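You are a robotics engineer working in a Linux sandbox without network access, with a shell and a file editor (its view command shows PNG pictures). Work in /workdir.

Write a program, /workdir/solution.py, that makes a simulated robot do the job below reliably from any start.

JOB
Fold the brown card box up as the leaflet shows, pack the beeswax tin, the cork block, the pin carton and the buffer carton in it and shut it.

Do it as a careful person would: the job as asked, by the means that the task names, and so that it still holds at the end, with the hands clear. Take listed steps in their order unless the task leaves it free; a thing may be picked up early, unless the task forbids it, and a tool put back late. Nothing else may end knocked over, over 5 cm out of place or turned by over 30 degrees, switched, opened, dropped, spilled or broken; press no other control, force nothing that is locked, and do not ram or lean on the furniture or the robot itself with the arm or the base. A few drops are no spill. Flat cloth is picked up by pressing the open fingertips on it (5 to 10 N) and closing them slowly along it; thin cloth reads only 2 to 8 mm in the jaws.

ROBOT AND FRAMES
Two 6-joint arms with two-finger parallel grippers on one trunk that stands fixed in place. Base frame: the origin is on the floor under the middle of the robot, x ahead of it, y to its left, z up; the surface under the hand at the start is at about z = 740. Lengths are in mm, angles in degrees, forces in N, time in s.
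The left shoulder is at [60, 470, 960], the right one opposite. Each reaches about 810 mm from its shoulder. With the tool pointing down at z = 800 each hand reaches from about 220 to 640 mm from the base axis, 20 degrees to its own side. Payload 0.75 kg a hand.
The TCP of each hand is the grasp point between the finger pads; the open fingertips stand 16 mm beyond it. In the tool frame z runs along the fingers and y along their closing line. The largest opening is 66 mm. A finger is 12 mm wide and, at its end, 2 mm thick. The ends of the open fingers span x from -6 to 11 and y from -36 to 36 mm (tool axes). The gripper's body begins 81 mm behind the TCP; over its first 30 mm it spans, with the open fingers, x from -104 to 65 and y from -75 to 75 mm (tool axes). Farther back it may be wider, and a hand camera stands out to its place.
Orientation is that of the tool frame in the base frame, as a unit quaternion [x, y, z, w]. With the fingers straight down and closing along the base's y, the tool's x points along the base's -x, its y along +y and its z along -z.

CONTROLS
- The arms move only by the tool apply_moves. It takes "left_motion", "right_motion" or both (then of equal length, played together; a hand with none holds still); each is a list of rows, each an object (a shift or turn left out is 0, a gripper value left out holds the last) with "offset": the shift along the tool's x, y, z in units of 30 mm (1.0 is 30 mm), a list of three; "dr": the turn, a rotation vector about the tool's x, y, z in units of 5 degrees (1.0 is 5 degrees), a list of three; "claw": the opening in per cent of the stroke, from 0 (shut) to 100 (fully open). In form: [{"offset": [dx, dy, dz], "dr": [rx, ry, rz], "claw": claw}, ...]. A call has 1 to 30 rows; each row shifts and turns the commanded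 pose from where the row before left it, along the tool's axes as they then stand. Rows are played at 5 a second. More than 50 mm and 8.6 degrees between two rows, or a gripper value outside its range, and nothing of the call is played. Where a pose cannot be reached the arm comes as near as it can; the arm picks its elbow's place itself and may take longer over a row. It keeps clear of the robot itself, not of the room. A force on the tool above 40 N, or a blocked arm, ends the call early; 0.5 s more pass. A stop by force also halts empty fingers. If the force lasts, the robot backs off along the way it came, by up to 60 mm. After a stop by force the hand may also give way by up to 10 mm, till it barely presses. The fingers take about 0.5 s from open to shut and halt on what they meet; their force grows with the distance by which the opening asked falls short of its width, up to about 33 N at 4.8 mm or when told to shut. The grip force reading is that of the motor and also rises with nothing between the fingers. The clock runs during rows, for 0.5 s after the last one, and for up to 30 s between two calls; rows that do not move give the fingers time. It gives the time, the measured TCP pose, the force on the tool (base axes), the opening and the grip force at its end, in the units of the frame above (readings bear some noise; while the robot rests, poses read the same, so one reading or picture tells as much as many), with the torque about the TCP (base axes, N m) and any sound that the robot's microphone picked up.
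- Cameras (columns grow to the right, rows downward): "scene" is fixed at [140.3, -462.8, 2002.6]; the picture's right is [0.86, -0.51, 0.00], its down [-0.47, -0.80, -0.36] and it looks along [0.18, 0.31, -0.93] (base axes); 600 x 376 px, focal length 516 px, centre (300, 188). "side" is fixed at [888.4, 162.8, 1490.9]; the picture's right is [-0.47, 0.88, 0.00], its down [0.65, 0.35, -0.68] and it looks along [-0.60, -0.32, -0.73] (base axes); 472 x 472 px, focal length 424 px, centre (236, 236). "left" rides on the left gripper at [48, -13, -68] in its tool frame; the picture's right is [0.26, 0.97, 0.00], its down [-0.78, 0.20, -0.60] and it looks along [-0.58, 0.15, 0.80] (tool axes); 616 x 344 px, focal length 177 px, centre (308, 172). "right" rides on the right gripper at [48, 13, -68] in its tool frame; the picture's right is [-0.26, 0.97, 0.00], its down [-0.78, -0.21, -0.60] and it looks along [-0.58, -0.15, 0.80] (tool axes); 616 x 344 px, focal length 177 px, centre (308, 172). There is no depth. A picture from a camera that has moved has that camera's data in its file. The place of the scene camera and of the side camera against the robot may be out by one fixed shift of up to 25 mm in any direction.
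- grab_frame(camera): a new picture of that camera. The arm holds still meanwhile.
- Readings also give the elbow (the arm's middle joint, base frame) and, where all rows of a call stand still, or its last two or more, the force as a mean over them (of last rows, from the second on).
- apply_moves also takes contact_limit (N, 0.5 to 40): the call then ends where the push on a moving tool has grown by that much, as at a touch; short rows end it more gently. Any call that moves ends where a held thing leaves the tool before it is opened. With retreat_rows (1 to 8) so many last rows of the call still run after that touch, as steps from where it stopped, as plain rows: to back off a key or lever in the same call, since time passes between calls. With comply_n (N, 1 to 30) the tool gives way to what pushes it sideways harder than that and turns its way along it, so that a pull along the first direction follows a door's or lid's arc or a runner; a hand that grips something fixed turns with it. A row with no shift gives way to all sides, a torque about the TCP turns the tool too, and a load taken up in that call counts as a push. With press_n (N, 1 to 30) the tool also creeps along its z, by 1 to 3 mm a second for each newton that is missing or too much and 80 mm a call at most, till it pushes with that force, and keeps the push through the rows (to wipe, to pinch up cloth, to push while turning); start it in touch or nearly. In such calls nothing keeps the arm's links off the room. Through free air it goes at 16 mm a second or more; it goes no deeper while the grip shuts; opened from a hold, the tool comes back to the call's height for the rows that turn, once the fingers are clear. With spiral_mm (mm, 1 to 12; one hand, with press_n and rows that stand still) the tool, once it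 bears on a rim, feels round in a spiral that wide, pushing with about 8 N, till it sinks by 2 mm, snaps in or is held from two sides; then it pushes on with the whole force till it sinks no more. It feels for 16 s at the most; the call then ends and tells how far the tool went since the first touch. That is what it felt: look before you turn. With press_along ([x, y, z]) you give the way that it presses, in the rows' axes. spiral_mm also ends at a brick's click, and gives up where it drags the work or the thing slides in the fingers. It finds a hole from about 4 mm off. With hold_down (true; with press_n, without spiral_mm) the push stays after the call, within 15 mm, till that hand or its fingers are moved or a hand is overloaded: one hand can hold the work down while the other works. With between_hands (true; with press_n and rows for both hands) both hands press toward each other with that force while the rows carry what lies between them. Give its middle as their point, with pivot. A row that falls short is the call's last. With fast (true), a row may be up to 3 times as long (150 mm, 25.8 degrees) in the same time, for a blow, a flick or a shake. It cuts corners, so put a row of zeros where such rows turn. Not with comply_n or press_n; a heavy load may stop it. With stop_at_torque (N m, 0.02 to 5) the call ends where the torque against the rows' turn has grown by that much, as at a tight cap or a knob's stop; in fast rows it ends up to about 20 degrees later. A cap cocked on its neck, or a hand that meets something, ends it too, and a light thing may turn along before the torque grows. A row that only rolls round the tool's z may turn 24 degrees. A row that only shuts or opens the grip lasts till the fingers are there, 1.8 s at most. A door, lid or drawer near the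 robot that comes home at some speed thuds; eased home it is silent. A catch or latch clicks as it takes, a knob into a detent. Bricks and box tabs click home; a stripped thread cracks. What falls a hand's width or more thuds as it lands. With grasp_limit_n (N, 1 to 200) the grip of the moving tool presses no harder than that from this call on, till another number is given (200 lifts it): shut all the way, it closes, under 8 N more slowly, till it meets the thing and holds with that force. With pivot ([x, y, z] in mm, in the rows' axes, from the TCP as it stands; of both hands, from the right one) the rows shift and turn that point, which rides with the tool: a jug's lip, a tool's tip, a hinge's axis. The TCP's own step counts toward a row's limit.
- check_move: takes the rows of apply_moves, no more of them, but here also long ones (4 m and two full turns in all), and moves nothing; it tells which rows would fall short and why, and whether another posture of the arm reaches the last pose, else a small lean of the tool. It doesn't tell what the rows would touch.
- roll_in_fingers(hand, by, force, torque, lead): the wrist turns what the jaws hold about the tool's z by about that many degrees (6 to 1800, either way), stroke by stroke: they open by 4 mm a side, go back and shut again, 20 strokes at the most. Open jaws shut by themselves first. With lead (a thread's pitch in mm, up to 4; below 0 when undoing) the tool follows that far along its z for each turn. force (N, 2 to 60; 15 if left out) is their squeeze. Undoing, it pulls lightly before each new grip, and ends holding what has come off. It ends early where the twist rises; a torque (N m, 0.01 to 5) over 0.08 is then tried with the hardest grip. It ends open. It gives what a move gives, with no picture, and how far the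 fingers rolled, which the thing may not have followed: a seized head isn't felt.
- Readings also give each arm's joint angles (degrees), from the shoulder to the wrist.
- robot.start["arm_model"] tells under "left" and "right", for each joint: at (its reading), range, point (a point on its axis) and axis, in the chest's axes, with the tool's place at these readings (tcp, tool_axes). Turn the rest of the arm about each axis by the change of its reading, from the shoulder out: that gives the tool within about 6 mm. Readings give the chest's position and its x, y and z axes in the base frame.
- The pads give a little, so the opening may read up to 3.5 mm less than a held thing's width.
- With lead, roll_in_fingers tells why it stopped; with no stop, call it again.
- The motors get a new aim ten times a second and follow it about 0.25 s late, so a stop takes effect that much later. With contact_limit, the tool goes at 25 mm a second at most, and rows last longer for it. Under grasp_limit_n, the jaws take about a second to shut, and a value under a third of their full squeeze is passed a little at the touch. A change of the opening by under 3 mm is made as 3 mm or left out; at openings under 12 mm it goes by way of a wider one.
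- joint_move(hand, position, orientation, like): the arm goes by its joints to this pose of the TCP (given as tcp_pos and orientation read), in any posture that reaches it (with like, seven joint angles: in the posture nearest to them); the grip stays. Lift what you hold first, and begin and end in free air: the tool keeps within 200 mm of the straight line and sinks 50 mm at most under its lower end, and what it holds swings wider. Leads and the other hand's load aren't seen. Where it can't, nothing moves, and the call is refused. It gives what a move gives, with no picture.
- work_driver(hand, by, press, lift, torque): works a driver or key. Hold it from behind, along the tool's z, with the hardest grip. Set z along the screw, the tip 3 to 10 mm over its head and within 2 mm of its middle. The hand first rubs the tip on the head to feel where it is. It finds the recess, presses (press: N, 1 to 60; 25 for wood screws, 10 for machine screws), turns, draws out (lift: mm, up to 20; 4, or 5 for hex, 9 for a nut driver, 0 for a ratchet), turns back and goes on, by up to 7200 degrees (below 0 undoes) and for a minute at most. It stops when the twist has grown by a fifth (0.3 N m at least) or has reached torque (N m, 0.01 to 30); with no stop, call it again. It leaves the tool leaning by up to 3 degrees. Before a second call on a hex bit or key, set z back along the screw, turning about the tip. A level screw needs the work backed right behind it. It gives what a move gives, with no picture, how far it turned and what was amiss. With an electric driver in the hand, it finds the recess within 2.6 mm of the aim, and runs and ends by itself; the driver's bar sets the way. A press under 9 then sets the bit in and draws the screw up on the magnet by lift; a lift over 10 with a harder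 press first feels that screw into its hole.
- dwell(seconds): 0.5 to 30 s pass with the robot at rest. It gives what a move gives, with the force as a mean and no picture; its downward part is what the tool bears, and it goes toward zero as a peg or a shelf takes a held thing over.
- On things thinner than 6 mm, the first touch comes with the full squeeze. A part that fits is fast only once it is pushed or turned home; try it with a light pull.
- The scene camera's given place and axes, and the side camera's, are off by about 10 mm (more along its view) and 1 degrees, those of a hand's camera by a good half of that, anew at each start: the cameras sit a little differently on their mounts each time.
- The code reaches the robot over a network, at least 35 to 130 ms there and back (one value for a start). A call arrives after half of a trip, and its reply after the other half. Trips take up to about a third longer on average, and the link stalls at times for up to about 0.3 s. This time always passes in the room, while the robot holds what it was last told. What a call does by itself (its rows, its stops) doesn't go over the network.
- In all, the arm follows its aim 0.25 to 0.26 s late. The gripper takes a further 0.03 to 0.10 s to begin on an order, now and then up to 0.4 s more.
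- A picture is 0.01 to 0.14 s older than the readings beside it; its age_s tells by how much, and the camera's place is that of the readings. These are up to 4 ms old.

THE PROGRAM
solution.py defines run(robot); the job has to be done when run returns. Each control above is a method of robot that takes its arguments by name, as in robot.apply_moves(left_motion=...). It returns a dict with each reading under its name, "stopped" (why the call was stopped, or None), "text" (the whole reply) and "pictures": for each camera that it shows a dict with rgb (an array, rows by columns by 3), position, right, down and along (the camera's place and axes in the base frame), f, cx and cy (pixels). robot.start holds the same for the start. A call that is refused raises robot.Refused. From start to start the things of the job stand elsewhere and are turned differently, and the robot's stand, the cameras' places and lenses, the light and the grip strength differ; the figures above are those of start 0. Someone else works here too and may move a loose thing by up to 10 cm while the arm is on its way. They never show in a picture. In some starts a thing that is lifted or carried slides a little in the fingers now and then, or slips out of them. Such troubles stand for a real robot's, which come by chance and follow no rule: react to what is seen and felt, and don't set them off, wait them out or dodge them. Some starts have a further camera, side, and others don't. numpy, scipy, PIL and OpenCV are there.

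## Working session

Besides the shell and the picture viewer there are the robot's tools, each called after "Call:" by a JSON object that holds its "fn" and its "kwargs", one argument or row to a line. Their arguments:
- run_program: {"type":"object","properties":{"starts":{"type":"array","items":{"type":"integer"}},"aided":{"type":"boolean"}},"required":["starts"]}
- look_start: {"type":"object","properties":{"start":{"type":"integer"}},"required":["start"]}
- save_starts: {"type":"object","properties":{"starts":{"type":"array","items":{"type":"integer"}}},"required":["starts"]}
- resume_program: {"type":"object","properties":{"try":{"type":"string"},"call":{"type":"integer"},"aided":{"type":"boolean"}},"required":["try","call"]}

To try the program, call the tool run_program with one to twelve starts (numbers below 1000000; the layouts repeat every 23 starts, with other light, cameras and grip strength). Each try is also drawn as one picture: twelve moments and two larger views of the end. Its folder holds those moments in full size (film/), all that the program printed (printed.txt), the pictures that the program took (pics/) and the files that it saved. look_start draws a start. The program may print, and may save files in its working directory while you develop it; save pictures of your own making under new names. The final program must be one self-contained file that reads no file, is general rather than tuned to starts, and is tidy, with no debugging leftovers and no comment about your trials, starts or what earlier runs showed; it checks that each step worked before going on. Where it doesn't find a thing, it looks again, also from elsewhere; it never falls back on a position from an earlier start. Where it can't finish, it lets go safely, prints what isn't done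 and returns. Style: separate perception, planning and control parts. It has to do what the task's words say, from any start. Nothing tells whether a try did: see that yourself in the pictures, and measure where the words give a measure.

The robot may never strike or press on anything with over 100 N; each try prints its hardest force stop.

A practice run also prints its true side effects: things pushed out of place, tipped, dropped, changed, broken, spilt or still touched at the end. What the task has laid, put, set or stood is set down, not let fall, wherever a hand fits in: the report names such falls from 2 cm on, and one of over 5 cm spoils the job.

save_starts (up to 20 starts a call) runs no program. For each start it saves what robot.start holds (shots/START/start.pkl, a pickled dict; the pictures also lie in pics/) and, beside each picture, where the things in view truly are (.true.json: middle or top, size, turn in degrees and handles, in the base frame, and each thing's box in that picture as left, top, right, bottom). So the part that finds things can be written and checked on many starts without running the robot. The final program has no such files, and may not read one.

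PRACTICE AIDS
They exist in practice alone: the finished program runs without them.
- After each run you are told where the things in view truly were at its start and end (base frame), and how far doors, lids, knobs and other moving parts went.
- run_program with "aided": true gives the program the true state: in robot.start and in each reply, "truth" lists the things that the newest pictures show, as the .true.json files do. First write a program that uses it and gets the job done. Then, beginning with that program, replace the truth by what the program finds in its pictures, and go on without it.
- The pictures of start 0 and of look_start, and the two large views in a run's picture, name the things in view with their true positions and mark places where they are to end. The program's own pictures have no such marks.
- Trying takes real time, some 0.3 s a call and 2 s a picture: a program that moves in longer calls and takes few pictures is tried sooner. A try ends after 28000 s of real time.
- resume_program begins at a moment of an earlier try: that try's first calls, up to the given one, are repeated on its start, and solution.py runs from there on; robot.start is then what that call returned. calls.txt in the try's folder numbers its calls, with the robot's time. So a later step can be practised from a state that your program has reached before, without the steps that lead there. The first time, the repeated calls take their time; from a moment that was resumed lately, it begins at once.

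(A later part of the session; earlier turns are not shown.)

```bash
cd /workdir && cat src/p5_fold.py
```

```text
from p4_plan import *

# ----------------------------------------------------------------------------
# Planning: moves that the steps share
# ----------------------------------------------------------------------------

SETTING_TIME = 30       # that a fold is held, so that the card takes a set
LEADING, HELPING = "right", "left"


def table(x, points):
    """The values of a table of rows (x, values...) at x."""
    xs, *columns = zip(*points)
    values = [np.interp(x, xs, column) for column in columns]
    return values if len(values) > 1 else values[0]


class Worker:
    """Moves in the frame of the box."""

    def __init__(self, rig, eyes):
        self.rig, self.eyes, self.angle = rig, eyes, eyes.angle

    def goal(self, *args, **options):
        return goal_at(self.eyes.place, *args, **options)

    def along(self, *vector):
        return turn(EZ, self.eyes.place[2]) @ np.ravel(vector)

    def lift(self, *hands, height=90):
        """Stop pushing and go straight up."""
        goals = {hand: self.rig[hand].goal.pushing(0) for hand in hands}
        self.rig.move({h: [g, g.moved(max(TABLE + height - g.tip[2], 0) * EZ)] for h, g in goals.items()})

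    def approach(self, goals):
        """Take hands to places above the box, and look at it once more from there."""
        self.rig.travel(goals)
        self.eyes.glance()

    def hold_down(self, hand, x, y, newtons, meanwhile, lean=0, splay=22):
        """Press the box on the table with shut fingertips, while the other hand gets ready."""
        def spot(z):
            return self.goal((x, SIGN[hand] * y, CARD + z), tool(lean, -splay * SIGN[hand], EY))
        self.approach({hand: spot(85), OTHER[hand]: meanwhile})
        self.rig.place({hand: spot(8)}, within=4)
        self.rig.move({hand: [spot(0), spot(0).pushing(-newtons * EZ)]}, step=4)

    def pinch(self, goals, gap, above):
        """Come down on upright card from a place above it and shut the fingers on it."""
        self.rig.place({hand: goal.opened(gap).moved(above) for hand, goal in goals.items()})
        self.rig.move({hand: goal.opened(gap) for hand, goal in goals.items()}, step=15)
        self.take_hold(goals)

    def take_hold(self, paths, width=CARD):
        self.rig.move(paths, rest=3)
        if not all(max(width - 5, 0.8) < self.rig[hand].gap < width + 2.5 for hand in paths):
            raise Failed("the fingers have not got their hold")
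        for hand in paths:
            self.rig[hand].trail = [self.rig[hand].goal]

    def let_go(self, hands, gap, away):
        for hand in hands:
            self.rig[hand].trail = []
        goals = {hand: self.rig[hand].goal.pushing(0).opened(gap) for hand in hands}
        self.rig.move({hand: [goal, goal, goal, goal.moved(away)] for hand, goal in goals.items()})

    def get_clear(self):
        """After trouble: take what is held back the way it came, let go, and draw the hands out."""
        rig = self.rig
        trails = {hand: [goal.pushing(0) for goal in reversed(rig[hand].trail)] for hand in HANDS if rig[hand].trail}
        with suppress(Failed):
            if trails:
                rig.move(trails, swing=4)
        for hand in sorted(HANDS, key=lambda h: -rig[h].tip[2]):
            arm = rig[hand]
            gap = min(arm.gap + 14, STROKE) if arm.gap > 0.8 else 0
            with suppress(Failed):
                self.let_go([hand], gap, -np.clip(TABLE + 140 - arm.tip[2], 0, 55) * arm.rot[:, 2])
            with suppress(Failed):
                self.lift(hand, height=150)


# ----------------------------------------------------------------------------
# Planning: folding
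# ----------------------------------------------------------------------------

FRONT_HINGE, BACK_HINGE = PANELS["front wall"].hinge, PANELS["back wall"].hinge
SIDE_Y = PANELS["left side"].hinge[1]
WALL, LID, FLAP = 43.2, 112.8, 35.0     # lengths from crease to crease or edge


def on_inner_wall(angles, radius, off):
    """A point off the outer face of the inner wall, and the way into that face."""
    rot, shift = panel_frames(dict(zip(("front wall", "wall top", "inner wall"), angles)))["inner wall"]
    return rot @ vec(PANELS["inner wall"].hinge[0] - radius, SIGN[LEADING] * 40, -off) + shift, rot @ EZ


class Folder(Worker):

    def slide(self, way, newtons):
        """Press on the box with both hands and slide it through some places."""
        self.eyes.expect({"box": way[-1]}, {}, drift=(7, 7, 3))
        x, y, lean = 15, 66, -12
        if self.eyes.belief.root == "lid":
            x, y, lean = 150, 60, 0
        elif self.eyes.belief.latched:
            x, lean = np.clip(265 - self.eyes.place[0], -18, 35), 0
        elif self.angle("left side") < 10:
            x, y, lean = np.clip(355 - self.eyes.place[0], -20, 80), 88, 0

        def spot(hand, place):
            return goal_at(place, (x, SIGN[hand] * y, CARD), tool(lean, -18 * SIGN[hand], EY))

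        def path(hand):
            spots = [spot(hand, place) for place in (self.eyes.place, *way)]
            return [b.pushing(3 * unit(b.tip - a.tip) - newtons * EZ) for a, b in zip(spots, spots[1:])]

        self.approach(both(lambda h: spot(h, self.eyes.place).moved(75 * EZ)))
        self.rig.place(both(lambda h: spot(h, self.eyes.place).moved(14 * EZ)), within=4)
        self.rig.move(both(lambda h: spot(h, self.eyes.place).pushing(-newtons * EZ)), step=4)
        self.rig.move(both(path), step=10, swing=3)
        self.lift(*HANDS)

    def fold_up(self, hand, name, x, peak):
        """Fold a panel that lies on the table up and over, with the outer finger."""
        self.eyes.expect(dict.fromkeys(beyond(name), -15) | {name: 0.58 * peak + 2}, unsure=[name])
        rig, arm, holder = self.rig, self.rig[hand], OTHER[hand]
        out, hinge = SIGN[hand] * EY, vec(x, PANELS[name].hinge[1], CARD / 2)
        length = np.abs(PANELS[name].outline[:, 1]).max() - abs(hinge[1])

        def at(angle, radius, lean, force=(0, 0, 0)):
            point = hinge + radius * ray(angle, out) - CARD / 2 * ray(angle + 90, out)
            return self.goal(point, tool(0, -SIGN[hand] * lean, EY), STROKE, force, finger=out)

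        def bending(angle, radius):
            return table(angle, [(0, 0), (10, 110), (45, 150), (160, 170)]) / radius * ray(angle + 90, out)

        def scoop(down):
            """Stand the finger on the table, slide the cut edge up to it and raise that by friction."""
            def on_edge(down, inward):
                return at(0, length, 10, -down * EZ - inward * out)

            def holding(shift, down, outward):
                return spot.moved(self.along(shift * out)).pushing(self.along(outward * out) - down * EZ)

            rig.move({holder: [holding(0, 8, 0), holding(-9, 8, -3)]}, step=3)
            rig.place({hand: on_edge(0, 0).moved(12 * EZ)}, within=3)
            rig.move({hand: on_edge(down, 0)}, step=3)
            angle = 0
            if arm.tip[2] - arm.goal.tip[2] < 1.8:
                rig.move({hand: [on_edge(down, 0), on_edge(down, 2), on_edge(down, 12)],
                          holder: [holding(-7, 8, 3), holding(2, 8, 4), holding(1, 16, 7)]}, step=3)
                pivot, miss = arm.tip - self.along(length * out), (arm.tip - arm.goal.tip) * [1, 1, 0]
                for start, end in ((0, 24), (24, 40), (40, 50)):
                    rig.move({hand: [at(a, length, 10, bending(a, length) - 13 * ray(0.8 * a, out)).moved(miss)
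                                     for a in sweep(start, end, 4)]}, step=3)
                    level, rise = (arm.tip - pivot) @ self.along(out), (arm.tip - pivot)[2]
                    angle = np.degrees(np.arctan2(rise, level)) if np.hypot(level, rise) > length - 8 else 0
                    if not 0 < angle < 32:
                        break
            rig.move({hand: [at(angle + 10, length + 12, 10), at(25, length + 22, 20)], holder: holding(0, 16, 0)}, step=10)
            return angle > 28

        self.hold_down(holder, x, 45, 16, at(0, length + 8, 10).moved(70 * EZ), splay=27)
        spot = rig[holder].goal
        if self.angle(name) > 14 or any(scoop(down) for down in (3, 4.5, 6)):
            radius = length - 9
            rig.move({hand: [at(25, length + 14, 30), at(6, length + 8, 30), at(8, radius, 30)]}, step=6)
            rig.move({hand: [at(a, radius, 30, min(a / 50, 1) * bending(a, radius)) for a in sweep(8, peak, 10)]}, step=6)
            rig.wait(SETTING_TIME)
            rig.move({hand: [at(a, radius, 30) for a in sweep(peak, 70, 20)]}, step=12)
        self.lift(hand, holder)

    def fold_ear(self, hand, end, peak):
        """Pinch an ear from above and turn it in about its crease."""
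        s, name, rest = SIGN[hand], f"{hand} {end} ear", 0.58 * peak + 2
        self.eyes.expect({name: rest}, unsure=[name])
        way = -1 if end == "front" else 1
        root, start = vec(way * 58.3, s * SIDE_Y, CARD / 2), self.angle(name)

        def at(angle, side):
            rot = turn(EX, s * (side - 90)) @ turn(EZ, -s * way * angle)
            return self.goal(root + rot @ vec(way * 37, 0, 27.5), rot @ tool(way * 15, 0, way * EY))

        side = self.angle(hand + " side")
        self.hold_down(OTHER[hand], 5 - 15 * way, 48, 16, at(start, side).opened(40).moved(65 * EZ))
        self.pinch({hand: at(start, side)}, 40, 30 * EZ)
        self.rig.move({hand: [at(a, 87) for a in sweep(start, peak, 12)]})
        self.rig.wait(SETTING_TIME)
        self.rig.move({hand: [at(a, 87) for a in sweep(peak, rest + 7, 12)]})
        self.let_go([hand], 26, 60 * EZ)
        self.lift(OTHER[hand])

    def tip_up(self, way, lean, splay, forth, back):
        """Hold both sides and stand the tray on its front or back, so that the wall there is folded up.

        The courses forth and back give, by the tray's slope, the x of its hinge on the table.
        """
        hinge = BACK_HINGE if way > 0 else FRONT_HINGE
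        start = self.goal(hinge, np.eye(3)).tip[0]
        forth = [(8, start), *forth]

        def at(hand, slope, course, press=0, splay=splay):
            tilt = turn(EX, -SIGN[hand] * splay)
            grip = vec(18 * way, SIGN[hand] * SIDE_Y, CARD / 2) + 21 * tilt @ EZ
            rot = turn(EY, way * slope)
            goal = self.goal(hinge + rot @ (grip - hinge), rot @ tilt @ tool(way * lean, 0, EY),
                             force=-press * np.clip((slope - 60) / 25, 0, 1) * EZ)
            return goal.moved((table(slope, course) - start) * EX)

        self.approach(both(lambda h: at(h, 0, forth).opened(36).moved(85 * EZ)))
        self.pinch(both(lambda h: at(h, 0, forth)), 36, 35 * EZ)
        self.rig.move(both(lambda h: [at(h, a, forth, 8) for a in sweep(0, 91, 5)]), step=12, swing=4)
        drags = [both(lambda h: at(h, 91, forth, 8).moved(way * drag * EX)) for drag in (24, 18, 12, 6, 0)]
        self.rig.move(next((d for d in drags if all(self.rig[h].strain(d[h]) < 2.4 for h in HANDS)), drags[-1]), step=6)
        self.rig.wait(SETTING_TIME)
        self.rig.move(both(lambda h: [at(h, a, back) for a in sweep(91, back[0][0], 5)]), swing=4)
        self.rig.move(both(lambda h: at(h, back[0][0], back, splay=-1)), swing=4)
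        self.let_go(HANDS, 30, 70 * EZ)

    def raise_front_wall(self):
        back = [(3, 292), (12, 292), (75, 425)]
        raised = {"box": vec(back[0][1] - FRONT_HINGE[0], *self.eyes.place[1:]), "front wall": 48}
        self.eyes.expect(raised, unsure=["front wall"], drift=(7, 7, 3))
        self.tip_up(-1, 32, 12, [(40, 400), (80, 432)], back)

    def raise_back_wall(self):
        """Leaves the box lying on its lid."""
        back = [(46, 343), (54, 296), (65, 262), (78, 234), (90, 222)]
        raised = {"box": vec(back[0][1] - BACK_HINGE[0], *self.eyes.place[1:]), "back wall": 45}
        self.eyes.expect(raised | {"root": "lid"}, raised, unsure=["back wall"], drift=(7, 7, 3))
        self.tip_up(1, 47, 3, [(20, 380), (46, 305), *back[2:]], back)

    def across_wall(self, point, lean, gap, force=(0, 0, 0), finger=None, aside=10):
        s = SIGN[LEADING]
        return self.goal(point, turn(EY, -lean) @ tool(0, -aside * s, s * EX), gap, force, finger=finger)

    def bend_wall_top(self):
        """Pinch the inner wall and bend it in. A push down along the wall makes the lower crease give."""
        self.eyes.expect({"front wall": 50, "wall top": 44, "inner wall": 2}, {}, unsure=["front wall"])
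        wall, bend = self.angle("front wall"), self.angle("wall top") + self.angle("inner wall")

        def holding(wall, bend, push=0, pull=0, gap=0):
            point = on_inner_wall((wall, bend, 0), 17, -CARD / 2)[0]
            force = -push * ray(180 - wall) - pull * ray(90 - wall)
            return self.across_wall(point, 90 - wall - bend, gap, force, aside=20)

        def behind_edge():
            edge = on_inner_wall((wall, bend, 0), 39.4, 0)[0]
            return self.across_wall(edge - vec(10, 0, 14), -14, STROKE, finger=-EX, aside=20)

        self.hold_down(HELPING, 38, 62, 20, behind_edge().moved(vec(15, 0, 70)), lean=-14, splay=25)
        self.rig.place({LEADING: [behind_edge().moved(vec(6, 0, 35)), behind_edge()]})
        self.rig.move({LEADING: holding(80, bend, gap=STROKE)}, step=8, swing=4)
        self.take_hold({LEADING: [holding(80, bend, gap=gap) for gap in (50, 35, 20, 0)]})
        course = [(84, 8, 8, 0), (84, 16, 16, 0), (83, 30, 16, 0), (81, 46, 15, 1), (75, 64, 12, 3), (62, 79, 9, 5), (52, 89, 7, 5)]
        self.rig.move({LEADING: [holding(*stage) for stage in course if stage[1] > bend]}, step=6, swing=3)
        self.rig.wait(SETTING_TIME)
        self.rig.move({LEADING: [holding(50, 72), holding(50, 56)]}, swing=4)
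        self.let_go([LEADING], 30, 50 * self.along(ray(70)))
        self.lift(LEADING, HELPING, height=110)

    def roll_inner_wall(self):
        """Roll the inner wall over the ears with the inner finger and squeeze it till its tabs click."""
        self.eyes.expect(LATCHED, {"front wall": 53, "wall top": 56, "inner wall": 56}, {"wall top": 55, "inner wall": 15})
        rig, clicks = self.rig, self.rig.clicks
        start = self.angle("front wall"), self.angle("wall top"), self.angle("inner wall")

        def rolling(angles, lean, newtons=0, off=0):
            point, inward = on_inner_wall(angles, 31, off)
            clear = table(angles[0], [(70, 12), (88, 3)])
            gap = (point[0] - (FRONT_HINGE[0] - WALL * cosd(angles[0]) - clear)) / cosd(lean)
            return self.across_wall(point, lean, np.clip(gap, 0, STROKE), newtons * inward, EX)

        def tucking(x, z, lean=0):
            gap = (x + 63) / cosd(lean) if x > -56 else 0
            return self.across_wall((x, SIGN[LEADING] * 40, z), lean, gap, (4, 0, 0), EX)

        def behind(x, z, lean, gap):
            return self.across_wall((x, SIGN[LEADING] * 40, z), lean, gap, finger=-EX)

        course = [((62, 58, 0), 6, 1), ((74, 70, 2), 11, 2), ((84, 82, 4), 15, 3), ((88, 88, 12), 14, 6),
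                  ((89, 90, 36), 8, 6), ((90, 86, 64), 3, 4)]
        path = [rolling(start, 4, off=14), rolling(start, 4)] + [rolling(*s) for s in course if sum(s[0]) > sum(start)]
        if sum(start[1:]) > 85:     # it lies over the ears already, and the outer finger has to raise the wall
            path = [behind(-100, 60, 6, STROKE), behind(-100, 28, 6, STROKE), behind(-65, 36, 14, STROKE),
                    behind(-65, 36, 14, 38), path[-1]]
        self.hold_down(HELPING, 24, 56, 20, path[0].moved(45 * EZ), lean=-10, splay=24)
        rig.place({LEADING: path[0]}, within=4)
        for goal in path[1:]:
            rig.move({LEADING: goal}, step=5)
        rig.move({LEADING: [tucking(-44, 16), tucking(-52, 18), tucking(-58, 19, 8)]}, step=4, swing=3, rest=2)
        for lean in (-15, 10, -18, 12, -20):
            if rig.clicks < clicks + 2:
                rig.move({LEADING: tucking(-58, 20, lean)}, swing=3, rest=2)
        self.let_go([LEADING], 36, -80 * rig[LEADING].goal.rot[:, 2])
        self.lift(HELPING)

    def set_on_base(self):
        """Press the tray down on its base, so that the lid rises off the table."""
        self.eyes.expect({"root": "base"}, {}, drift=(8, 8, 4))
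        hand = "left" if self.eyes.place[1] > 0 else "right"
        s, start = SIGN[hand], self.angle("back wall")

        def at(slope, off, push=0):
            point = BACK_HINGE + s * 30 * EY + 62 * ray(180 - slope) + off * ray(90 - slope)
            return self.goal(point, tool(-18 - slope / 3, -15 * s, EY), force=-push * EZ)

        self.approach({hand: at(start, 20).moved(90 * ray(55))})
        self.rig.move({hand: at(start, 12)})
        self.rig.move({hand: [at(a, 1.5) for a in sweep(start, 0, 5)] + [at(0, 1.5, 4)]}, step=5)
        self.lift(hand)

    def fold_flap(self):
        """Raise the lid till its flap can be pinched, and turn the flap in."""
        self.eyes.expect({"flap": 62}, unsure=["flap"])
        rig, s, start = self.rig, SIGN[LEADING], self.angle("back wall")
        hinge, peak = BACK_HINGE + s * 50 * EY, 106

        def along_flap(slope):
            return turn(EY, 90 - slope) @ tool(0, -15 * s, s * EX)

        def behind(slope, radius, off, gap=STROKE):
            point = hinge + radius * ray(slope) + off * ray(slope - 90)
            return self.goal(point, along_flap(table(slope, [(start, 90), (72, 73)])), gap, finger=EX)

        def holding(slope, flap):
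            point = hinge + (WALL + LID) * ray(slope) + 8 * ray(slope + flap)
            return self.goal(point, along_flap(slope + flap))

        def edge(x, z):
            return behind(start, WALL + LID + FLAP, 0).moved(vec(x, 0, z))

        self.hold_down(HELPING, -18, 55, 15, edge(0, 45))
        rig.place({LEADING: [edge(18, 20), edge(18, -30)]}, within=6)
        rig.move({LEADING: [behind(a, 164, 2) for a in sweep(start, 72, 6)]}, step=12)
        self.take_hold({LEADING: [behind(72, 164, 2, gap) for gap in (50, 35, 20, 4)] + [behind(72, 164, 0, 0)]})
        rig.move({LEADING: [holding(table(a, [(0, 72), (70, start)]), a) for a in sweep(0, peak, 8)]}, swing=4)
        rig.wait(SETTING_TIME)
        rig.move({LEADING: [holding(start, a) for a in sweep(peak, 65, 10)]})
        self.let_go([LEADING], 30, 60 * self.along(ray(start + 65)))
        self.lift(HELPING)
```

```bash
cd /workdir && cat src/p8_job.py && cat src/p3_control.py
```

```text
from p5_fold import *

# ----------------------------------------------------------------------------
# The job
# ----------------------------------------------------------------------------


@dataclass
class Step:
    name: str
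    action: callable
    done: callable = None       # tells from the belief whether it has worked
    x: float = None             # how far from the robot the box has to be for it


class Job:
    def __init__(self, robot):
        self.rig = Rig(robot)
        self.eyes = Lookout(self.rig)
        self.folder = Folder(self.rig, self.eyes)
        self.room, self.site = None, USUAL_SITE

    def get_ready(self):
        self.eyes.first_look()
        self.room = Room(obstacles(self.eyes.scene.view(self.eyes.belief)))
        self.site = self.room.site()

    def bring_to(self, x):
        """Slide the box to its site, at some distance from the robot."""
        site = vec(x, *self.site[1:])
        for slack, newtons in ((1.0, 5), (1.1, 5), (1.3, 7), (1.6, 9), (2.0, 0)):
            if (np.abs(self.eyes.place - site) < slack * vec(8, 12, 4.5)).all():
                return
            if newtons:
                self.perform(partial(self.folder.slide, self.room.way(self.eyes.place, site), newtons))
        raise Failed("the box does not slide to its site")

    def perform(self, action):
        """Do something to the box, get clear of it if that goes wrong, and see what has come of it."""
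        try:
            action()
        except Failed as trouble:
            print("Interrupted:", trouble)
            self.folder.get_clear()
            self.eyes.survey(troubled=True)
        else:
            self.eyes.survey()

    def steps(self):
        """The steps in the leaflet's order."""
        eyes, folder, angle = self.eyes, self.folder, self.eyes.angle

        def folded(crease, least):
            return lambda: angle(crease) > least

        def bend():
            return angle("wall top") + angle("inner wall")

        yield Step("find the blank", self.get_ready)
        yield Step("calibrate", eyes.calibrate, x=self.site[0])
        for hand in HANDS:
            yield Step(f"fold the {hand} side up", partial(folder.fold_up, hand, hand + " side", 0, 150),
                       folded(hand + " side", 81), self.site[0])
        for hand in HANDS:
            yield Step(f"fold the {hand} front ear in", partial(folder.fold_ear, hand, "front", 146),
                       folded(hand + " front ear", 68), 341)
        yield Step("fold the front wall up", folder.raise_front_wall, folded("front wall", 35), 338)
        yield Step("bend the wall top", folder.bend_wall_top, lambda: bend() > 35, 354)
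        yield Step("roll the inner wall in", folder.roll_inner_wall, lambda: eyes.belief.latched, 354)
        for hand in HANDS:
            yield Step(f"fold the {hand} back ear in", partial(folder.fold_ear, hand, "back", 148),
                       folded(hand + " back ear", 70), 329)
        yield Step("fold the back wall up", folder.raise_back_wall, folded("back wall", 35), 332)
        for hand in HANDS:
            yield Step(f"fold the {hand} wing in", partial(folder.fold_up, hand, hand + " wing", 174, 162),
                       folded(hand + " wing", 90), 282)
        yield Step("set the box on its base", folder.set_on_base, lambda: eyes.belief.root == "base", 282)
        yield Step("fold the flap", folder.fold_flap, folded("flap", 45), 282)

    def attempt(self, step):
        for tries in range(4):
            if step.done() if step.done else tries:
                return
            if tries == 3:
                raise Failed(f"could not {step.name}")
            if step.x:
                self.bring_to(step.x)
            self.perform(step.action) if step.done else step.action()
from p2_see import *

# ----------------------------------------------------------------------------
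# Control
# ----------------------------------------------------------------------------

STIFFNESS = vec(66, 300, 250, 50, 50, 20)                   # N m / rad
FRICTION = np.radians([0.10, 0.10, 0.42, 0.15, 0.24, 0.17])  # lag of a moving joint
SAG = np.radians([0.0, 0.05, 0.45, 0.0, 0.0, 0.0])          # rest beyond the command
FRICTION_BY_REACH = np.radians([0, 1.55, 0, 0, 0, 0]) / 1000  # more of both for each mm
SAG_BY_REACH = np.radians([0, 2.1, 0, 0, 0, 0]) / 1000
WRIST = 216.0               # behind the fingertips
LONGEST_STRETCH = 590.0     # from the shoulder to the wrist


@dataclass
class Goal:
    """Where the middle between the fingertips is to be, and how it is to push."""
    tip: np.ndarray
    rot: np.ndarray
    gap: float = 0.0
    force: np.ndarray = field(default_factory=lambda: np.zeros(3))

    def moved(self, shift):
        return replace(self, tip=self.tip + shift)

    def pushing(self, force):
        return replace(self, force=force * np.ones(3))

    def opened(self, gap):
        return replace(self, gap=gap)

    def toward(self, other, part):
        swing = rotvec_of(other.rot @ self.rot.T)
        return Goal(self.tip + part * (other.tip - self.tip), spin(part * swing) @ self.rot,
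                    self.gap + part * (other.gap - self.gap),
                    self.force + part * (other.force - self.force))


class Arm:
    """One soft arm: turns goals into rows, allowing for sag, friction and give."""

    def __init__(self, hand, reading):
        self.hand = hand
        self.chain = Chain(reading["arm_model"][hand], np.array(reading["chest position"]))
        self.offsets = np.zeros(6)  # true joint angles less those read
        self.sag = SAG.copy()
        self.slip = np.zeros(6)     # the way each joint last moved, -1 to 1
        self.trail = []             # goals passed since the fingers took hold of something
        self.read(reading)
        self.restart()

    def read(self, reading):
        rot = Rotation.from_quat(reading[self.hand + "_orientation"]).as_matrix()
        tip = np.array(reading[self.hand + "_tcp_pos"]) + TIP * rot[:, 2]
        near = np.radians(np.array(reading[self.hand + "_joint angles"])[JOINTS])
        self.q = self.chain.inverse(tip, rot, near)[0]
        self.tip, self.rot = self.pose(self.q)
        self.gap = reading[self.hand + "_grip_width"]
        self.push = -np.array(reading[self.hand + "_wrist_force"])

    def restart(self):
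        """Take the pose as read for the command, as the robot does after a stop."""
        self.command = self.tcp_at(self.q - self.droop(self.q))
        self.adrift = True
        self.aim = self.q.copy()
        self.goal = Goal(self.tip, self.rot, self.gap if self.gap > 3.5 else 0.0)

    def calibrate(self, offsets):
        self.offsets = offsets
        self.tip, self.rot = self.pose(self.q)
        self.goal = Goal(*self.pose(self.aim), self.goal.gap, self.goal.force)

    def pose(self, q):
        return self.chain.forward(q + self.offsets)[:2]

    def tcp_at(self, q):
        tip, rot, _ = self.chain.forward(q)
        return tip - TIP * rot[:, 2], rot

    def joints_for(self, goal, near=None):
        solve = self.chain.posture if near is None else partial(self.chain.inverse, q=near + self.offsets)
        q, miss = solve(goal.tip, goal.rot)
        if miss > 3:
            raise Failed(f"the {self.hand} hand cannot reach {np.round(goal.tip)}")
        return q - self.offsets

    def glide(self, *goals, straight=False):
        """Goals through the given ones, with even turns of the joints or with the tip going straight."""
        path, q, last = [], self.aim, self.goal
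        for goal in goals:
            end = self.joints_for(goal)
            count = int(np.degrees(np.abs(end - q).max()) / 6) + 1
            for part in np.arange(1, count + 1) / count:
                (tip, rot), direct = self.pose(q + part * (end - q)), last.toward(goal, part)
                path.append(Goal(direct.tip if straight else tip, rot, direct.gap))
            q, last = end, goal
        return path

    def strain(self, goal):
        """How awkward a pose is: 0 if easy, and over 1 near the end of the arm's reach or of a joint."""
        q, miss = self.chain.posture(goal.tip, goal.rot)
        margin = np.degrees(np.minimum(q - self.chain.limits[:, 0], self.chain.limits[:, 1] - q).min())
        stretch = np.linalg.norm(goal.tip - WRIST * goal.rot[:, 2] - self.chain.points[1])
        return miss + max(20 - margin, 0) / 12 + max(stretch - LONGEST_STRETCH + 40, 0) / 40

    def steps(self, goal, step, swing):
        angle = np.degrees(np.linalg.norm(rotvec_of(goal.rot @ self.goal.rot.T)))
        return int(np.ceil(max(np.linalg.norm(goal.tip - self.goal.tip) / step, angle / swing,
                               np.linalg.norm(goal.force - self.goal.force) / 6, 1e-3)))

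    def command_for(self, goal):
        """Command that brings the arm on to a goal close to the last one."""
        q = self.joints_for(goal, self.aim)
        lever = self.chain.forward(q)[2][:3].T / 1000 / STIFFNESS[:, None]
        motion = q - self.aim + 0.3 * lever @ (goal.force - self.goal.force)
        self.slip = np.clip(self.slip + motion / np.radians(0.08), -1, 1)
        self.aim, self.goal = q, goal
        lag = (FRICTION + self.reach(q) * FRICTION_BY_REACH) * self.slip
        return self.tcp_at(q - self.droop(q) + lag + lever @ goal.force)

    def reach(self, q):
        """Lever of the gripper's weight about the shoulder."""
        _, rot, jac = self.chain.forward(q)
        return abs(jac[2, 1] - np.cross(jac[3:, 1], 130 * rot[:, 2])[2])

    def droop(self, q):
        return self.sag + self.reach(q) * SAG_BY_REACH

    def way_to(self, command):
        """Shift and turn, in the units of a row, from the last command to this one."""
        position, rot = self.command
        return (rot.T @ (command[0] - position) / 30,
                np.degrees(rotvec_of(rot.T @ command[1])) / 5)

    def row(self, command, part, gap):
        """A row that goes the given part of the way to a command."""
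        offset, swing = (np.round(part * v, 2) for v in self.way_to(command))
        position, rot = self.command
        self.command = position + rot @ offset * 30, rot @ spin(np.radians(swing * 5))
        return {"offset": offset.tolist(), "dr": swing.tolist(),
                "claw": float(np.clip(100 * gap / STROKE, 0, 100))}

    def learn_sag(self, again):
        """In free air, what is left of the miss is sag. A joint that has gone too far stays put, so it tells once."""
        miss = self.q - self.aim
        self.sag += 0.6 * miss * (miss * self.slip < 0 if again else 1)


class Rig:
    """Both arms and the cameras. Paths are goals, or lists of them, by hand."""

    def __init__(self, robot):
        self.robot = robot
        self.reading = robot.start
        self.arms = {hand: Arm(hand, robot.start) for hand in HANDS}
        self.clicks = 0

    def __getitem__(self, hand):
        return self.arms[hand]

    def take(self, reading):
        self.reading = reading
        self.clicks += sum(line.count("click") for line in reading["text"].split("\n") if "heard" in line)
        for arm in self.arms.values():
            arm.read(reading)

    def shot(self, camera):
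        picture = self.robot.grab_frame(camera=camera)["pictures"][camera]
        if camera in HANDS:
            return Shot(camera, picture, self[camera].chain, self[camera].q)
        return Shot(camera, picture)

    def wait(self, seconds):
        self.take(self.robot.dwell(seconds=seconds))

    def anchor(self, hand):
        """In free air, make the robot's command a known one again."""
        arm = self[hand]
        command = arm.tcp_at(arm.aim - arm.droop(arm.aim) + arm.sag - SAG)
        try:
            self.take(self.robot.joint_move(
                hand=hand, position=command[0].tolist(),
                orientation=Rotation.from_matrix(command[1]).as_quat().tolist(),
                like=np.insert(np.degrees(arm.aim), 2, 0.0).tolist()))
        except self.robot.Refused:
            return
        arm.command, arm.sag, arm.adrift = command, SAG.copy(), False

    def move(self, paths, step=35.0, swing=6.5, rest=0, carrying=False, **options):
        """Play paths in rows of at most so many mm and degrees, and rest for some rows."""
        paths = {h: p if isinstance(p, list) else [p] for h, p in paths.items()}
        stages = [{hand: path[min(i, len(path) - 1)] for hand, path in paths.items()}
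                  for i in range(max(map(len, paths.values())))]
        for _ in range(5):
            held = {hand: arm.goal for hand, arm in self.arms.items() if arm.goal.force.any()}
            left, why = self.play(stages, step, swing, rest, options)
            for hand in paths:
                if self[hand].trail:
                    self[hand].trail += [stage[hand] for stage in stages[:len(stages) - len(left)]]
            if not left:
                return
            if carrying or "left the tool" not in why:
                break
            stages = [{**held, **stage} for stage in left]
        raise Failed(why)

    def play(self, stages, step, swing, rest, options):
        """Gives the stages that a stop has left unplayed, and its reason."""
        rows, stage_of_row = {hand: [] for hand in stages[0]}, []
        arms = {hand: copy.copy(self[hand]) for hand in rows}
        for i, ends in enumerate(stages + rest * stages[-1:]):
            starts = {hand: arms[hand].goal for hand in ends}
            count = max(arms[hand].steps(end, step, swing) for hand, end in ends.items())
            for k in range(1, count + 1):
                added = add_rows(rows, arms, {h: starts[h].toward(ends[h], k / count) for h in ends})
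                stage_of_row += added * [min(i, len(stages) - 1)]
        for hand, arm in arms.items():
            vars(self[hand]).update(vars(arm))
        for i in range(0, len(stage_of_row), 30):
            self.take(self.robot.apply_moves(**{hand + "_motion": rows[hand][i:i + 30] for hand in rows}, **options))
            text = self.reading["text"]
            if self.reading["stopped"] or "out of reach" in text:
                for arm in self.arms.values():
                    arm.restart()
                row = re.search(r"row (\d+)", text)
                return (stages[stage_of_row[i + (int(row[1]) - 1 if row else 0)]:],
                        self.reading["stopped"] or "a pose was out of reach")
        return [], None

    def place(self, paths, within=2.5, **options):
        """Move through free air and settle on the last goal."""
        self.move(paths, **options)
        for tries in range(3):
            for hand in paths:
                self[hand].learn_sag(again=tries > 0)
            paths = {h: self[h].goal for h in paths if np.linalg.norm(self[h].tip - self[h].goal.tip) > within}
            if tries == 2 or not paths:
                break
            self.move(paths, **options)

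    def travel(self, goals, straight=False, **options):
        """Glide through free air; a hand's goal may be a list of goals to pass."""
        self.place({hand: self[hand].glide(*(goal if isinstance(goal, list) else [goal]), straight=straight)
                    for hand, goal in goals.items()}, **{"within": 8.0, **options})


def add_rows(rows, arms, goals):
    """Add as many rows as it takes to command the goals."""
    ends = {hand: arms[hand].command_for(goal) for hand, goal in goals.items()}
    longest = max(np.linalg.norm(v) for hand in goals for v in arms[hand].way_to(ends[hand]))
    count = int(longest / 1.6) + 1
    for left in range(count, 0, -1):
        for hand, end in ends.items():
            rows[hand].append(arms[hand].row(end, 1 / left, goals[hand].gap))
    return count
```

```bash
cd /workdir && cat src/p4_plan.py && cat R dry.py dev.py ed.py
```

```text
from p3_control import *

# ----------------------------------------------------------------------------
# Planning: poses and places. A place is an x, a y and a heading on the table.
# ----------------------------------------------------------------------------

USUAL_SITE = vec(340, -40, 0)


def tool(lean_x, lean_y, closing):
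    """Tool axes for fingers that point down, but by some degrees toward +X and +Y."""
    z = unit([np.tan(np.radians(lean_x)), np.tan(np.radians(lean_y)), -1])
    y = unit(closing - z * (z @ closing))
    return np.column_stack([np.cross(y, z), y, z])


def goal_at(place, point, rot, gap=0.0, force=(0, 0, 0), finger=None):
    """A goal given in the frame of a place. With finger, the tip on that side is at the point."""
    frame, point = turn(EZ, place[2]), np.array(point, float)
    if finger is not None:
        point -= np.sign(rot[:, 1] @ finger) * gap / 2 * rot[:, 1]
    return Goal(vec(place[0], place[1], TABLE) + frame @ point, frame @ rot, gap, frame @ np.array(force, float))


def ray(degrees, level=EX):
    """The direction that is so many degrees up from a level one."""
    return cosd(degrees) * level + sind(degrees) * EZ


def sweep(start, end, step):
    """Values after the start, up to the end, at most a step apart."""
    return np.linspace(start, end, int(abs(end - start) / step) + 2)[1:]


def both(function):
    return {hand: function(hand) for hand in HANDS}


class Room:
    """Where the flat blank can lie without touching anything else on the table."""

    def __init__(self, obstacles):
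        self.tree = cKDTree(np.vstack([obstacles[:, :2], [(2000, 0)]]))
        self.outline = np.vstack([np.linspace(start, end, 6) for _, start, end, _ in CUTS])
        self.finger_spots = np.array([(0, 163), (0, -163), (77, 152), (77, -152)])

    def clearance(self, place, points):
        return self.tree.query(points @ turn(EZ, place[2])[:2, :2].T + place[:2])[0].min()

    def site(self):
        """The place for the work: within easy reach, and with room for the fingers."""
        def cost(place):
            tight = max(14 - self.clearance(place, self.outline), 0)
            cramped = max(14 - self.clearance(place, self.finger_spots), 0)
            return tight ** 2 + cramped ** 2 + np.sum(((place - USUAL_SITE) / vec(3, 20, 2)) ** 2)
        return min(map(np.array, itertools.product(range(328, 341, 3), range(-130, 31, 5), range(-6, 7, 2))), key=cost)

    def way(self, start, end):
        """Places to slide the blank through."""
        def through(middle):
            return np.vstack([np.linspace(start, middle, 5)[1:], np.linspace(middle, end, 5)[1:]])

        def cost(detour):
            places = through((start + end) / 2 + detour)
            return (sum(max(12 - self.clearance(place, self.outline), 0) ** 2 for place in places)
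                    + np.sum((detour / vec(20, 20, 8)) ** 2))
        detours = map(np.array, itertools.product((-20, 0, 20), (-30, -15, 0, 15, 30), (-8, 0, 8)))
        return through((start + end) / 2 + min(detours, key=cost))


# ----------------------------------------------------------------------------
# Planning: looking
# ----------------------------------------------------------------------------

GOOD_FIT = 0.45


class Lookout:
    """Takes the hands where they see well, and keeps the belief up to date."""

    def __init__(self, rig):
        self.rig = rig
        self.belief = first_belief()
        self.expect()

    @property
    def place(self):
        return self.belief["box"]

    def angle(self, crease):
        return self.belief[crease][0]

    def accept(self, fit):
        self.belief = fit.belief
        for hand in HANDS:
            self.rig[hand].calibrate(np.radians(self.belief[hand + " joints"]))

    def park(self):
        """Take both arms out of the scene camera's view."""
        self.rig.travel(both(lambda h: Goal(vec(260, SIGN[h] * 680, 1000),
                                            turn(EZ, SIGN[h] * 35) @ tool(0, 0, EY), STROKE)), within=30)

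    def hover(self):
        """Take both hands to where their cameras see the whole box."""
        x = self.place[0] + (120 if self.belief.root == "lid" else 20)
        middle = (np.clip(x, 320, 440), np.clip(self.place[1], -130, 30), 0)
        self.rig.travel(both(lambda h: goal_at(middle, (0, SIGN[h] * 140, 175),
                                               tool(0, -15 * SIGN[h], SIGN[h] * EX), STROKE)))
        for hand in HANDS:
            if self.rig[hand].adrift:
                self.rig.anchor(hand)

    def hand_shots(self):
        return [self.rig.shot(hand) for hand in HANDS]

    def expecting(self, outcome, drift):
        """The belief after an outcome: a place, a root panel or angles of creases."""
        belief = self.belief.shifted()
        belief.loosen("box", drift)
        for name in CREASES:
            belief.loosen(name, drift[2] * (0.35 if self.angle(name) < 8 else 1.5))
        for name, value in outcome.items():
            if name == "root":
                belief.root = value
            else:
                belief.set(name, value, drift if name == "box" else min(3 + abs(value) / 6, 7))
        if belief.latched:
            for name, value in LATCHED.items():
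                belief.set(name, value, 1.0)
        return belief

    def expect(self, *outcomes, unsure=(), drift=(4, 4, 2)):
        """Note the outcomes that the next moves may have, and creases that may end at any angle."""
        self.outlook = list(outcomes) or [{}], unsure, vec(*drift)

    def glance(self):
        """Make sure, from where the hands are, that the box has stayed in its place."""
        fit = fit_edges(self.expecting({}, (1, 1, 0.5)), self.hand_shots(), ["box"], tries=100, reach=24)
        if fit.match.support()[0] < GOOD_FIT:
            self.expect()
            raise Failed("the box is not where it was")
        self.accept(fit)

    def survey(self, troubled=False):
        """Find the box again, and with it what has come of the last moves."""
        outcomes, unsure, drift = self.outlook
        if troubled:
            outcomes, drift = [outcome for outcome in outcomes if outcome] + [{}], 2 * drift
        priors = [self.expecting(outcome, drift) for outcome in outcomes]
        self.belief = priors[0]
        self.hover()
        shots = self.hand_shots()
        fit = best_fit(priors, shots, ["box"])
        if fit.match.support()[0] < GOOD_FIT:
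            fit = self.search(priors, shots)
        for crease in unsure:
            found = {name: fit.belief[name] for name in ("box", *CREASES)} | {"root": fit.belief.root}
            angles = [found[crease], *range(0, 121, 20)]
            fit = best_fit([self.expecting(found | {crease: a}, drift) for a in angles], shots, ["box"], tries=100)
        self.accept(fit)
        self.expect()

    def search(self, priors, shots):
        """Look for the box far round where it was expected."""
        def widely(shots):
            return max((find_box(prior, shots, prior["box"], (100, 100, 24)) for prior in priors),
                       key=lambda fit: fit.worth)
        fit = widely(shots)
        if fit.match.support()[0] < GOOD_FIT:
            self.park()
            self.belief = widely([self.rig.shot("scene")]).belief
            self.hover()
            fit = fit_edges(self.expecting({}, (6, 6, 2)), self.hand_shots(), ["box"])
        if fit.match.support()[0] < GOOD_FIT - 0.04:
            raise Failed("the box cannot be made out")
        return fit

    def first_look(self):
        """Find the blank and what stands round it, and where each camera sees its fingertips."""
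        self.park()
        scene = self.rig.shot("scene")
        self.accept(find_box(self.belief, [scene], (330, -70, 0), (100, 100, 36)))
        self.hover()
        shots = self.hand_shots()
        self.mind_fingers(shots)
        self.accept(fit_edges(self.expecting({}, (1, 1, 0.5)), shots, ["box"], tries=1500))
        self.scene = scene

    def mind_fingers(self, shots):
        for shot in shots:
            self.belief.measure(shot.finger_corners, shot.find_finger_corners(self.belief), 2.0)

    def calibrate(self):
        """Look at the blank in the postures of the work, to learn the arms' true angles."""
        middle = (USUAL_SITE[0], np.clip(self.place[1], -55, 55), 0)
        for x, lean_x, lean_y in ((0, 0, 12), (-15, -40, 0), (30, 35, 0)):
            self.rig.travel(both(lambda h: goal_at(middle, (x, SIGN[h] * 115, 75),
                                                   tool(lean_x, -SIGN[h] * lean_y, EY), STROKE)))
            shots = self.hand_shots()
            if lean_x <= 0:
                self.mind_fingers(shots)
            fit = fit_edges(self.belief, shots, ["box"], tries=1000)
            if fit.match.support()[0] >= GOOD_FIT:
                self.accept(fit)
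#!/bin/bash
# R 'args of develop' : write the dev stub
printf "import sys; sys.path.insert(0,'/workdir')\nfrom dv import *\n$2\ndef run(robot): develop(robot,$1)\n" > /workdir/solution.py
"""dry run: reach, joint jumps, clearances"""
import os,sys,pickle,inspect,traceback,collections
sys.path.insert(0,'/workdir/src')
from p8_job import *
import p3_control
from col import grip,pdist
S=pickle.load(open('/workdir/shots/0/start.pkl','rb'))
def stack():
    f=sys._getframe(1); o=[]
    while f: o.append(FI(f.f_code.co_filename,f.f_lineno,f.f_code.co_name)); f=f.f_back
    return o
FI=collections.namedtuple('FI','filename lineno function')
class Fake:
    start=S; Refused=KeyError
    def __getattr__(s,n): return lambda **k:{'stopped':None,'text':''}
G={}
def cloud(g):
    k=int(g.gap//8)
    if k not in G: G[k]=np.vstack([p[::5] for p in grip(min(k*8+4,66)).values()])
    return G[k]@g.rot.T+g.tip
def dry(site,first=1,items=None,verbose=False):
    job=Job(Fake()); rig=job.rig; eyes=job.eyes; res=collections.OrderedDict(); cur={}
    def take(r):
        rig.reading=r
        for a in rig.arms.values(): a.q=a.aim.copy(); a.tip,a.rot=a.goal.tip,a.goal.rot; a.gap=max(a.goal.gap,getattr(job,'fakegap',2))
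    rig.take=take
    def note(k,v,f=min):
        fr=[x for x in stack() if re.search('p[4-8]_',x.filename)]
        d=res.setdefault(cur['n'],{})
        if k not in d or f(v,d[k][0])==v: d[k]=(v,fr[0].lineno if len(fr)<3 else '%d<%d'%(fr[0].lineno,fr[1].lineno))
    add=p3_control.add_rows
    def add2(rows,arms,goals):
        q0={h:arms[h].aim.copy() for h in goals}; n=add(rows,arms,goals)
        C={h:cloud(arms[h].goal if h in arms else rig[h].goal) for h in HANDS}
        d=cKDTree(C['left']).query(C['right'],distance_upper_bound=30)[0].min()
        if d<15: note('hands',round(d))
        free=any(x.function=='travel' for x in stack())
        for h in goals:
            a=arms[h]; j=np.degrees(abs(a.aim-q0[h]).max())
            if j>14: note('jump',round(j),max)
            lim=np.degrees(np.minimum(a.aim-a.chain.limits[:,0],a.chain.limits[:,1]-a.aim))
            if lim.min()<6: note('lim%s%d'%(h[0],lim.argmin()),round(lim.min()))
            if np.degrees(a.aim[2])>0 and 0: pass
            w=np.linalg.norm(a.goal.tip-216*a.goal.rot[:,2]-vec(60,SIGN[h]*470,960)); note('el'+h[0],round(w),max)
            p=C[h]; dx=p[:,0]-180; dz=np.maximum(786-p[:,2],p[:,2]-850); d=np.where((dx<0)&(dz<0),np.maximum(dx,dz),np.hypot(np.maximum(dx,0),np.maximum(dz,0))).min()
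            if d<15: note('plat',round(d))
            if not free:
                pb=p[(p-a.goal.tip)@a.goal.rot[:,2]<-80]
                for k,(R,t) in eyes.belief.box.frames().items():
                    if k in('lid','flap','left wing','right wing') and cur['n'][:2]>='12' and cur['n'][1]!=' ':
                        d=pdist((pb-t)@R,PANELS[k].outline).min()
                        if d<12: note('body:'+k,round(d))
            if free and p[:,2].min()<960:
                for k,(R,t) in eyes.belief.box.frames().items():
                    d=pdist((p-t)@R,PANELS[k].outline).min()
                    if d<10: note('box:'+k,round(d))
        return n
    p3_control.add_rows=add2
    def survey(troubled=False):
        if troubled: raise Failed('troubled')
        eyes.belief=eyes.expecting(eyes.outlook[0][0],eyes.outlook[2]); eyes.expect(); eyes.hover()
    eyes.glance=lambda:None; eyes.hand_shots=lambda:[]
    import p4_plan,types; p4_plan.fit_edges=lambda b,*a,**k:types.SimpleNamespace(belief=b,match=types.SimpleNamespace(support=lambda *a:(1,100)))
    eyes.survey=survey; eyes.belief.set('box',site,1); job.site=vec(*site); job.room=Room(np.zeros((1,3))); eyes.park(); 
    if hasattr(sys.modules[__name__],'setup'): setup(job,items)
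    try:
        for i,step in enumerate(job.steps()):
            cur['n']='%d %s'%(i,step.name)
            if i==0: eyes.hover()
            if i<1: continue
            if i<int(os.environ.get('FROM',0)):
                m=rig.move; rig.move=lambda *a,**k:None; g=Arm.glide; Arm.glide=lambda s,*x,**k:list(x); th=job.folder.take_hold; job.folder.take_hold=lambda *a,**k:None
                with suppress(Failed): step.action()
                del rig.move,job.folder.take_hold; Arm.glide=g; eyes.belief=eyes.expecting(eyes.outlook[0][0],eyes.outlook[2]); eyes.expect(); continue
            try:
                if step.x: job.bring_to(step.x); eyes.belief.set('box',(step.x+float(sys.argv[3]),*site[1:]),1)
                step.action(); survey()
            except Failed as e: res.setdefault(cur['n'],{})['FAIL']=(str(e),[x.lineno for x in traceback.extract_tb(e.__traceback__) if re.search('p[5-8]_',x.filename)]); eyes.hover()
    finally: p3_control.add_rows=add
    for n,d in res.items():
        d={k:v for k,v in d.items() if not k.startswith('el') or v[0]>int(sys.argv[1])}
        if d: print('  ',n,' '.join('%s=%s@%s'%(k,*v) for k,v in d.items()))
if __name__=='__main__':
    _p=Lookout.park
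    def park(self):
        for h in HANDS:
            a=self.rig[h]; a.goal=Goal(vec(260,SIGN[h]*680,1000),turn(EZ,SIGN[h]*35)@tool(0,0,EY),66); a.aim=a.joints_for(a.goal,a.chain.rest); a.command=a.tcp_at(a.aim)
    Lookout.park=park
    for site in eval(sys.argv[2]): print(site); dry(site)
import numpy as np, json, pickle
from scipy.spatial.transform import Rotation as Rot
np.set_printoptions(precision=1,suppress=True,linewidth=200)
H=('left','right')
def unit(v):
    v=np.asarray(v,float); return v/np.linalg.norm(v)
def frame(z,y):
    z=unit(z); y=np.asarray(y,float); y=unit(y-z*(y@z)); return np.column_stack([np.cross(y,z),y,z])
def rotz(d): return Rot.from_euler('z',d,degrees=True).as_matrix()
def roty(d): return Rot.from_euler('y',d,degrees=True).as_matrix()
def rotx(d): return Rot.from_euler('x',d,degrees=True).as_matrix()
D=frame([0,0,-1],[0,1,0])
SHORT={'left side':'LS','right side':'RS','left front ear':'LFE','right front ear':'RFE','left back ear':'LBE','right back ear':'RBE','front wall':'FW','wall top':'WT','inner wall':'IW','back wall':'BW','lid':'LID','lid flap':'FLAP','left lid wing':'LW','right lid wing':'RW'}
_log=open('log.txt','w')
def print(*a):
    _log.write(' '.join(str(x) for x in a)+'\n'); _log.flush()
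class A:
    def __init__(s,robot):
        s.r=robot; s.last=robot.start; s.T={}; s.n=0; s.rec=[]
        s.cmd={h:s.pose(h) for h in H}
        s.upd(s.last)
    def upd(s,r):
        s.now={t['name']:t for t in r.get('truth',[])}
        s.T.update(s.now)
    def state(s):
        b=s.now.get('brown card box')
        o='box %g,%g,%g y%g t%g '%(*b['centre'],b['yaw']+90,b['tilt']) if b else ''
        return o+' '.join('%s=%g'%(v,s.now['brown card box '+k]['now']) for k,v in SHORT.items() if 'brown card box '+k in s.now and abs(s.now['brown card box '+k]['now'])>0.4)
    def box(s):
        b=s.T['brown card box']; return np.array([b['centre'][0],b['centre'][1],740.]),rotz(b['yaw']+90)
    def pose(s,h):
        return np.array(s.last[h+'_tcp_pos']),Rot.from_quat(s.last[h+'_orientation']).as_matrix()
    def count(s,p0,R0,p1,R1,step,ang):
        return int(max(1,np.ceil(np.linalg.norm(p1-p0)/step),np.ceil(np.degrees(Rot.from_matrix(R0.T@R1).magnitude())/ang)))
    def rows(s,p0,R0,p1,R1,n,claw=None):
        rv=Rot.from_matrix(R0.T@R1).as_rotvec()
        out=[];R=R0
        for i in range(n):
            row={'offset':[float(v) for v in R.T@(p1-p0)/n/30],'dr':[float(v) for v in np.degrees(rv)/n/5]}
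            if claw is not None: row['claw']=claw
            out.append(row); R=R@Rot.from_rotvec(rv/n).as_matrix()
        return out
    def go(s,left=None,right=None,step=40,ang=8,tag='',**kw):
        """each target: (tip position, R[, claw]); tip = TCP+16 z"""
        tg={h:t for h,t in zip(H,(left,right)) if t is not None}
        goal={h:(np.array(t[0],float)-16*t[1][:,2],t[1]) for h,t in tg.items()}
        n=max(s.count(*s.cmd[h],*goal[h],step,ang) for h in tg)
        rows={h:s.rows(*s.cmd[h],*goal[h],n,tg[h][2] if len(tg[h])>2 else None) for h in tg}
        for i in range(0,n,30):
            s.last=s.r.apply_moves(**{h+'_motion':rows[h][i:i+30] for h in tg},**kw); s.n+=1
        s.upd(s.last)
        o='#%d %s t%.1f'%(s.n,tag,s.last['time'])
        for h in tg:
            s.cmd[h]=goal[h]
            q,Q=s.pose(h); p,R=goal[h]
            tip=q+16*Q[:,2]
            o+=' %s tip%s err%s F%s w%.0f'%(h[0],tip,tip-tg[h][0],np.array(s.last[h+'_wrist_force']),s.last[h+'_grip_width'])
            if s.last['stopped']: s.cmd[h]=(q,Q)
        s.rec.append(dict(tag=tag,cmd={h:goal[h] for h in tg},r={k:v for k,v in s.last.items() if k not in('pictures','text')})); pickle.dump((s.r.start['arm_model'],s.rec),open('rec.pkl','wb'))
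        extra=[l for l in s.last['text'].split('\n') if not l.startswith(('left','right','time','chest'))]
        print(o,'|',s.state(),s.last['stopped'] or '',*extra)
    def known(s): pass
    def pic(s,*cams):
        for c in cams:
            r=s.r.grab_frame(camera=c); s.upd(r); s.n+=1
            print('#%d pic'%s.n,c,s.state())
        return r['pictures'][c]
def sub(path, old, new, n=1):
    s=open(path).read(); assert s.count(old)>=1,(path,old); assert n==0 or s.count(old)==n,(path,old,s.count(old)); open(path,'w').write(s.replace(old,new))
def between(path,a,b,new):
    s=open(path).read(); i=s.index(a); j=s.index(b,i) if b else len(s); open(path,'w').write(s[:i]+new+s[j:])
P0,P1,P2,P3,P4,P5,P6,P7,P8=['/workdir/src/'+f+'.py' for f in ('p0_base','p1_model','p2_see','p3_control','p4_plan','p5_fold','p6_pack','p7_shut','p8_job')]
```

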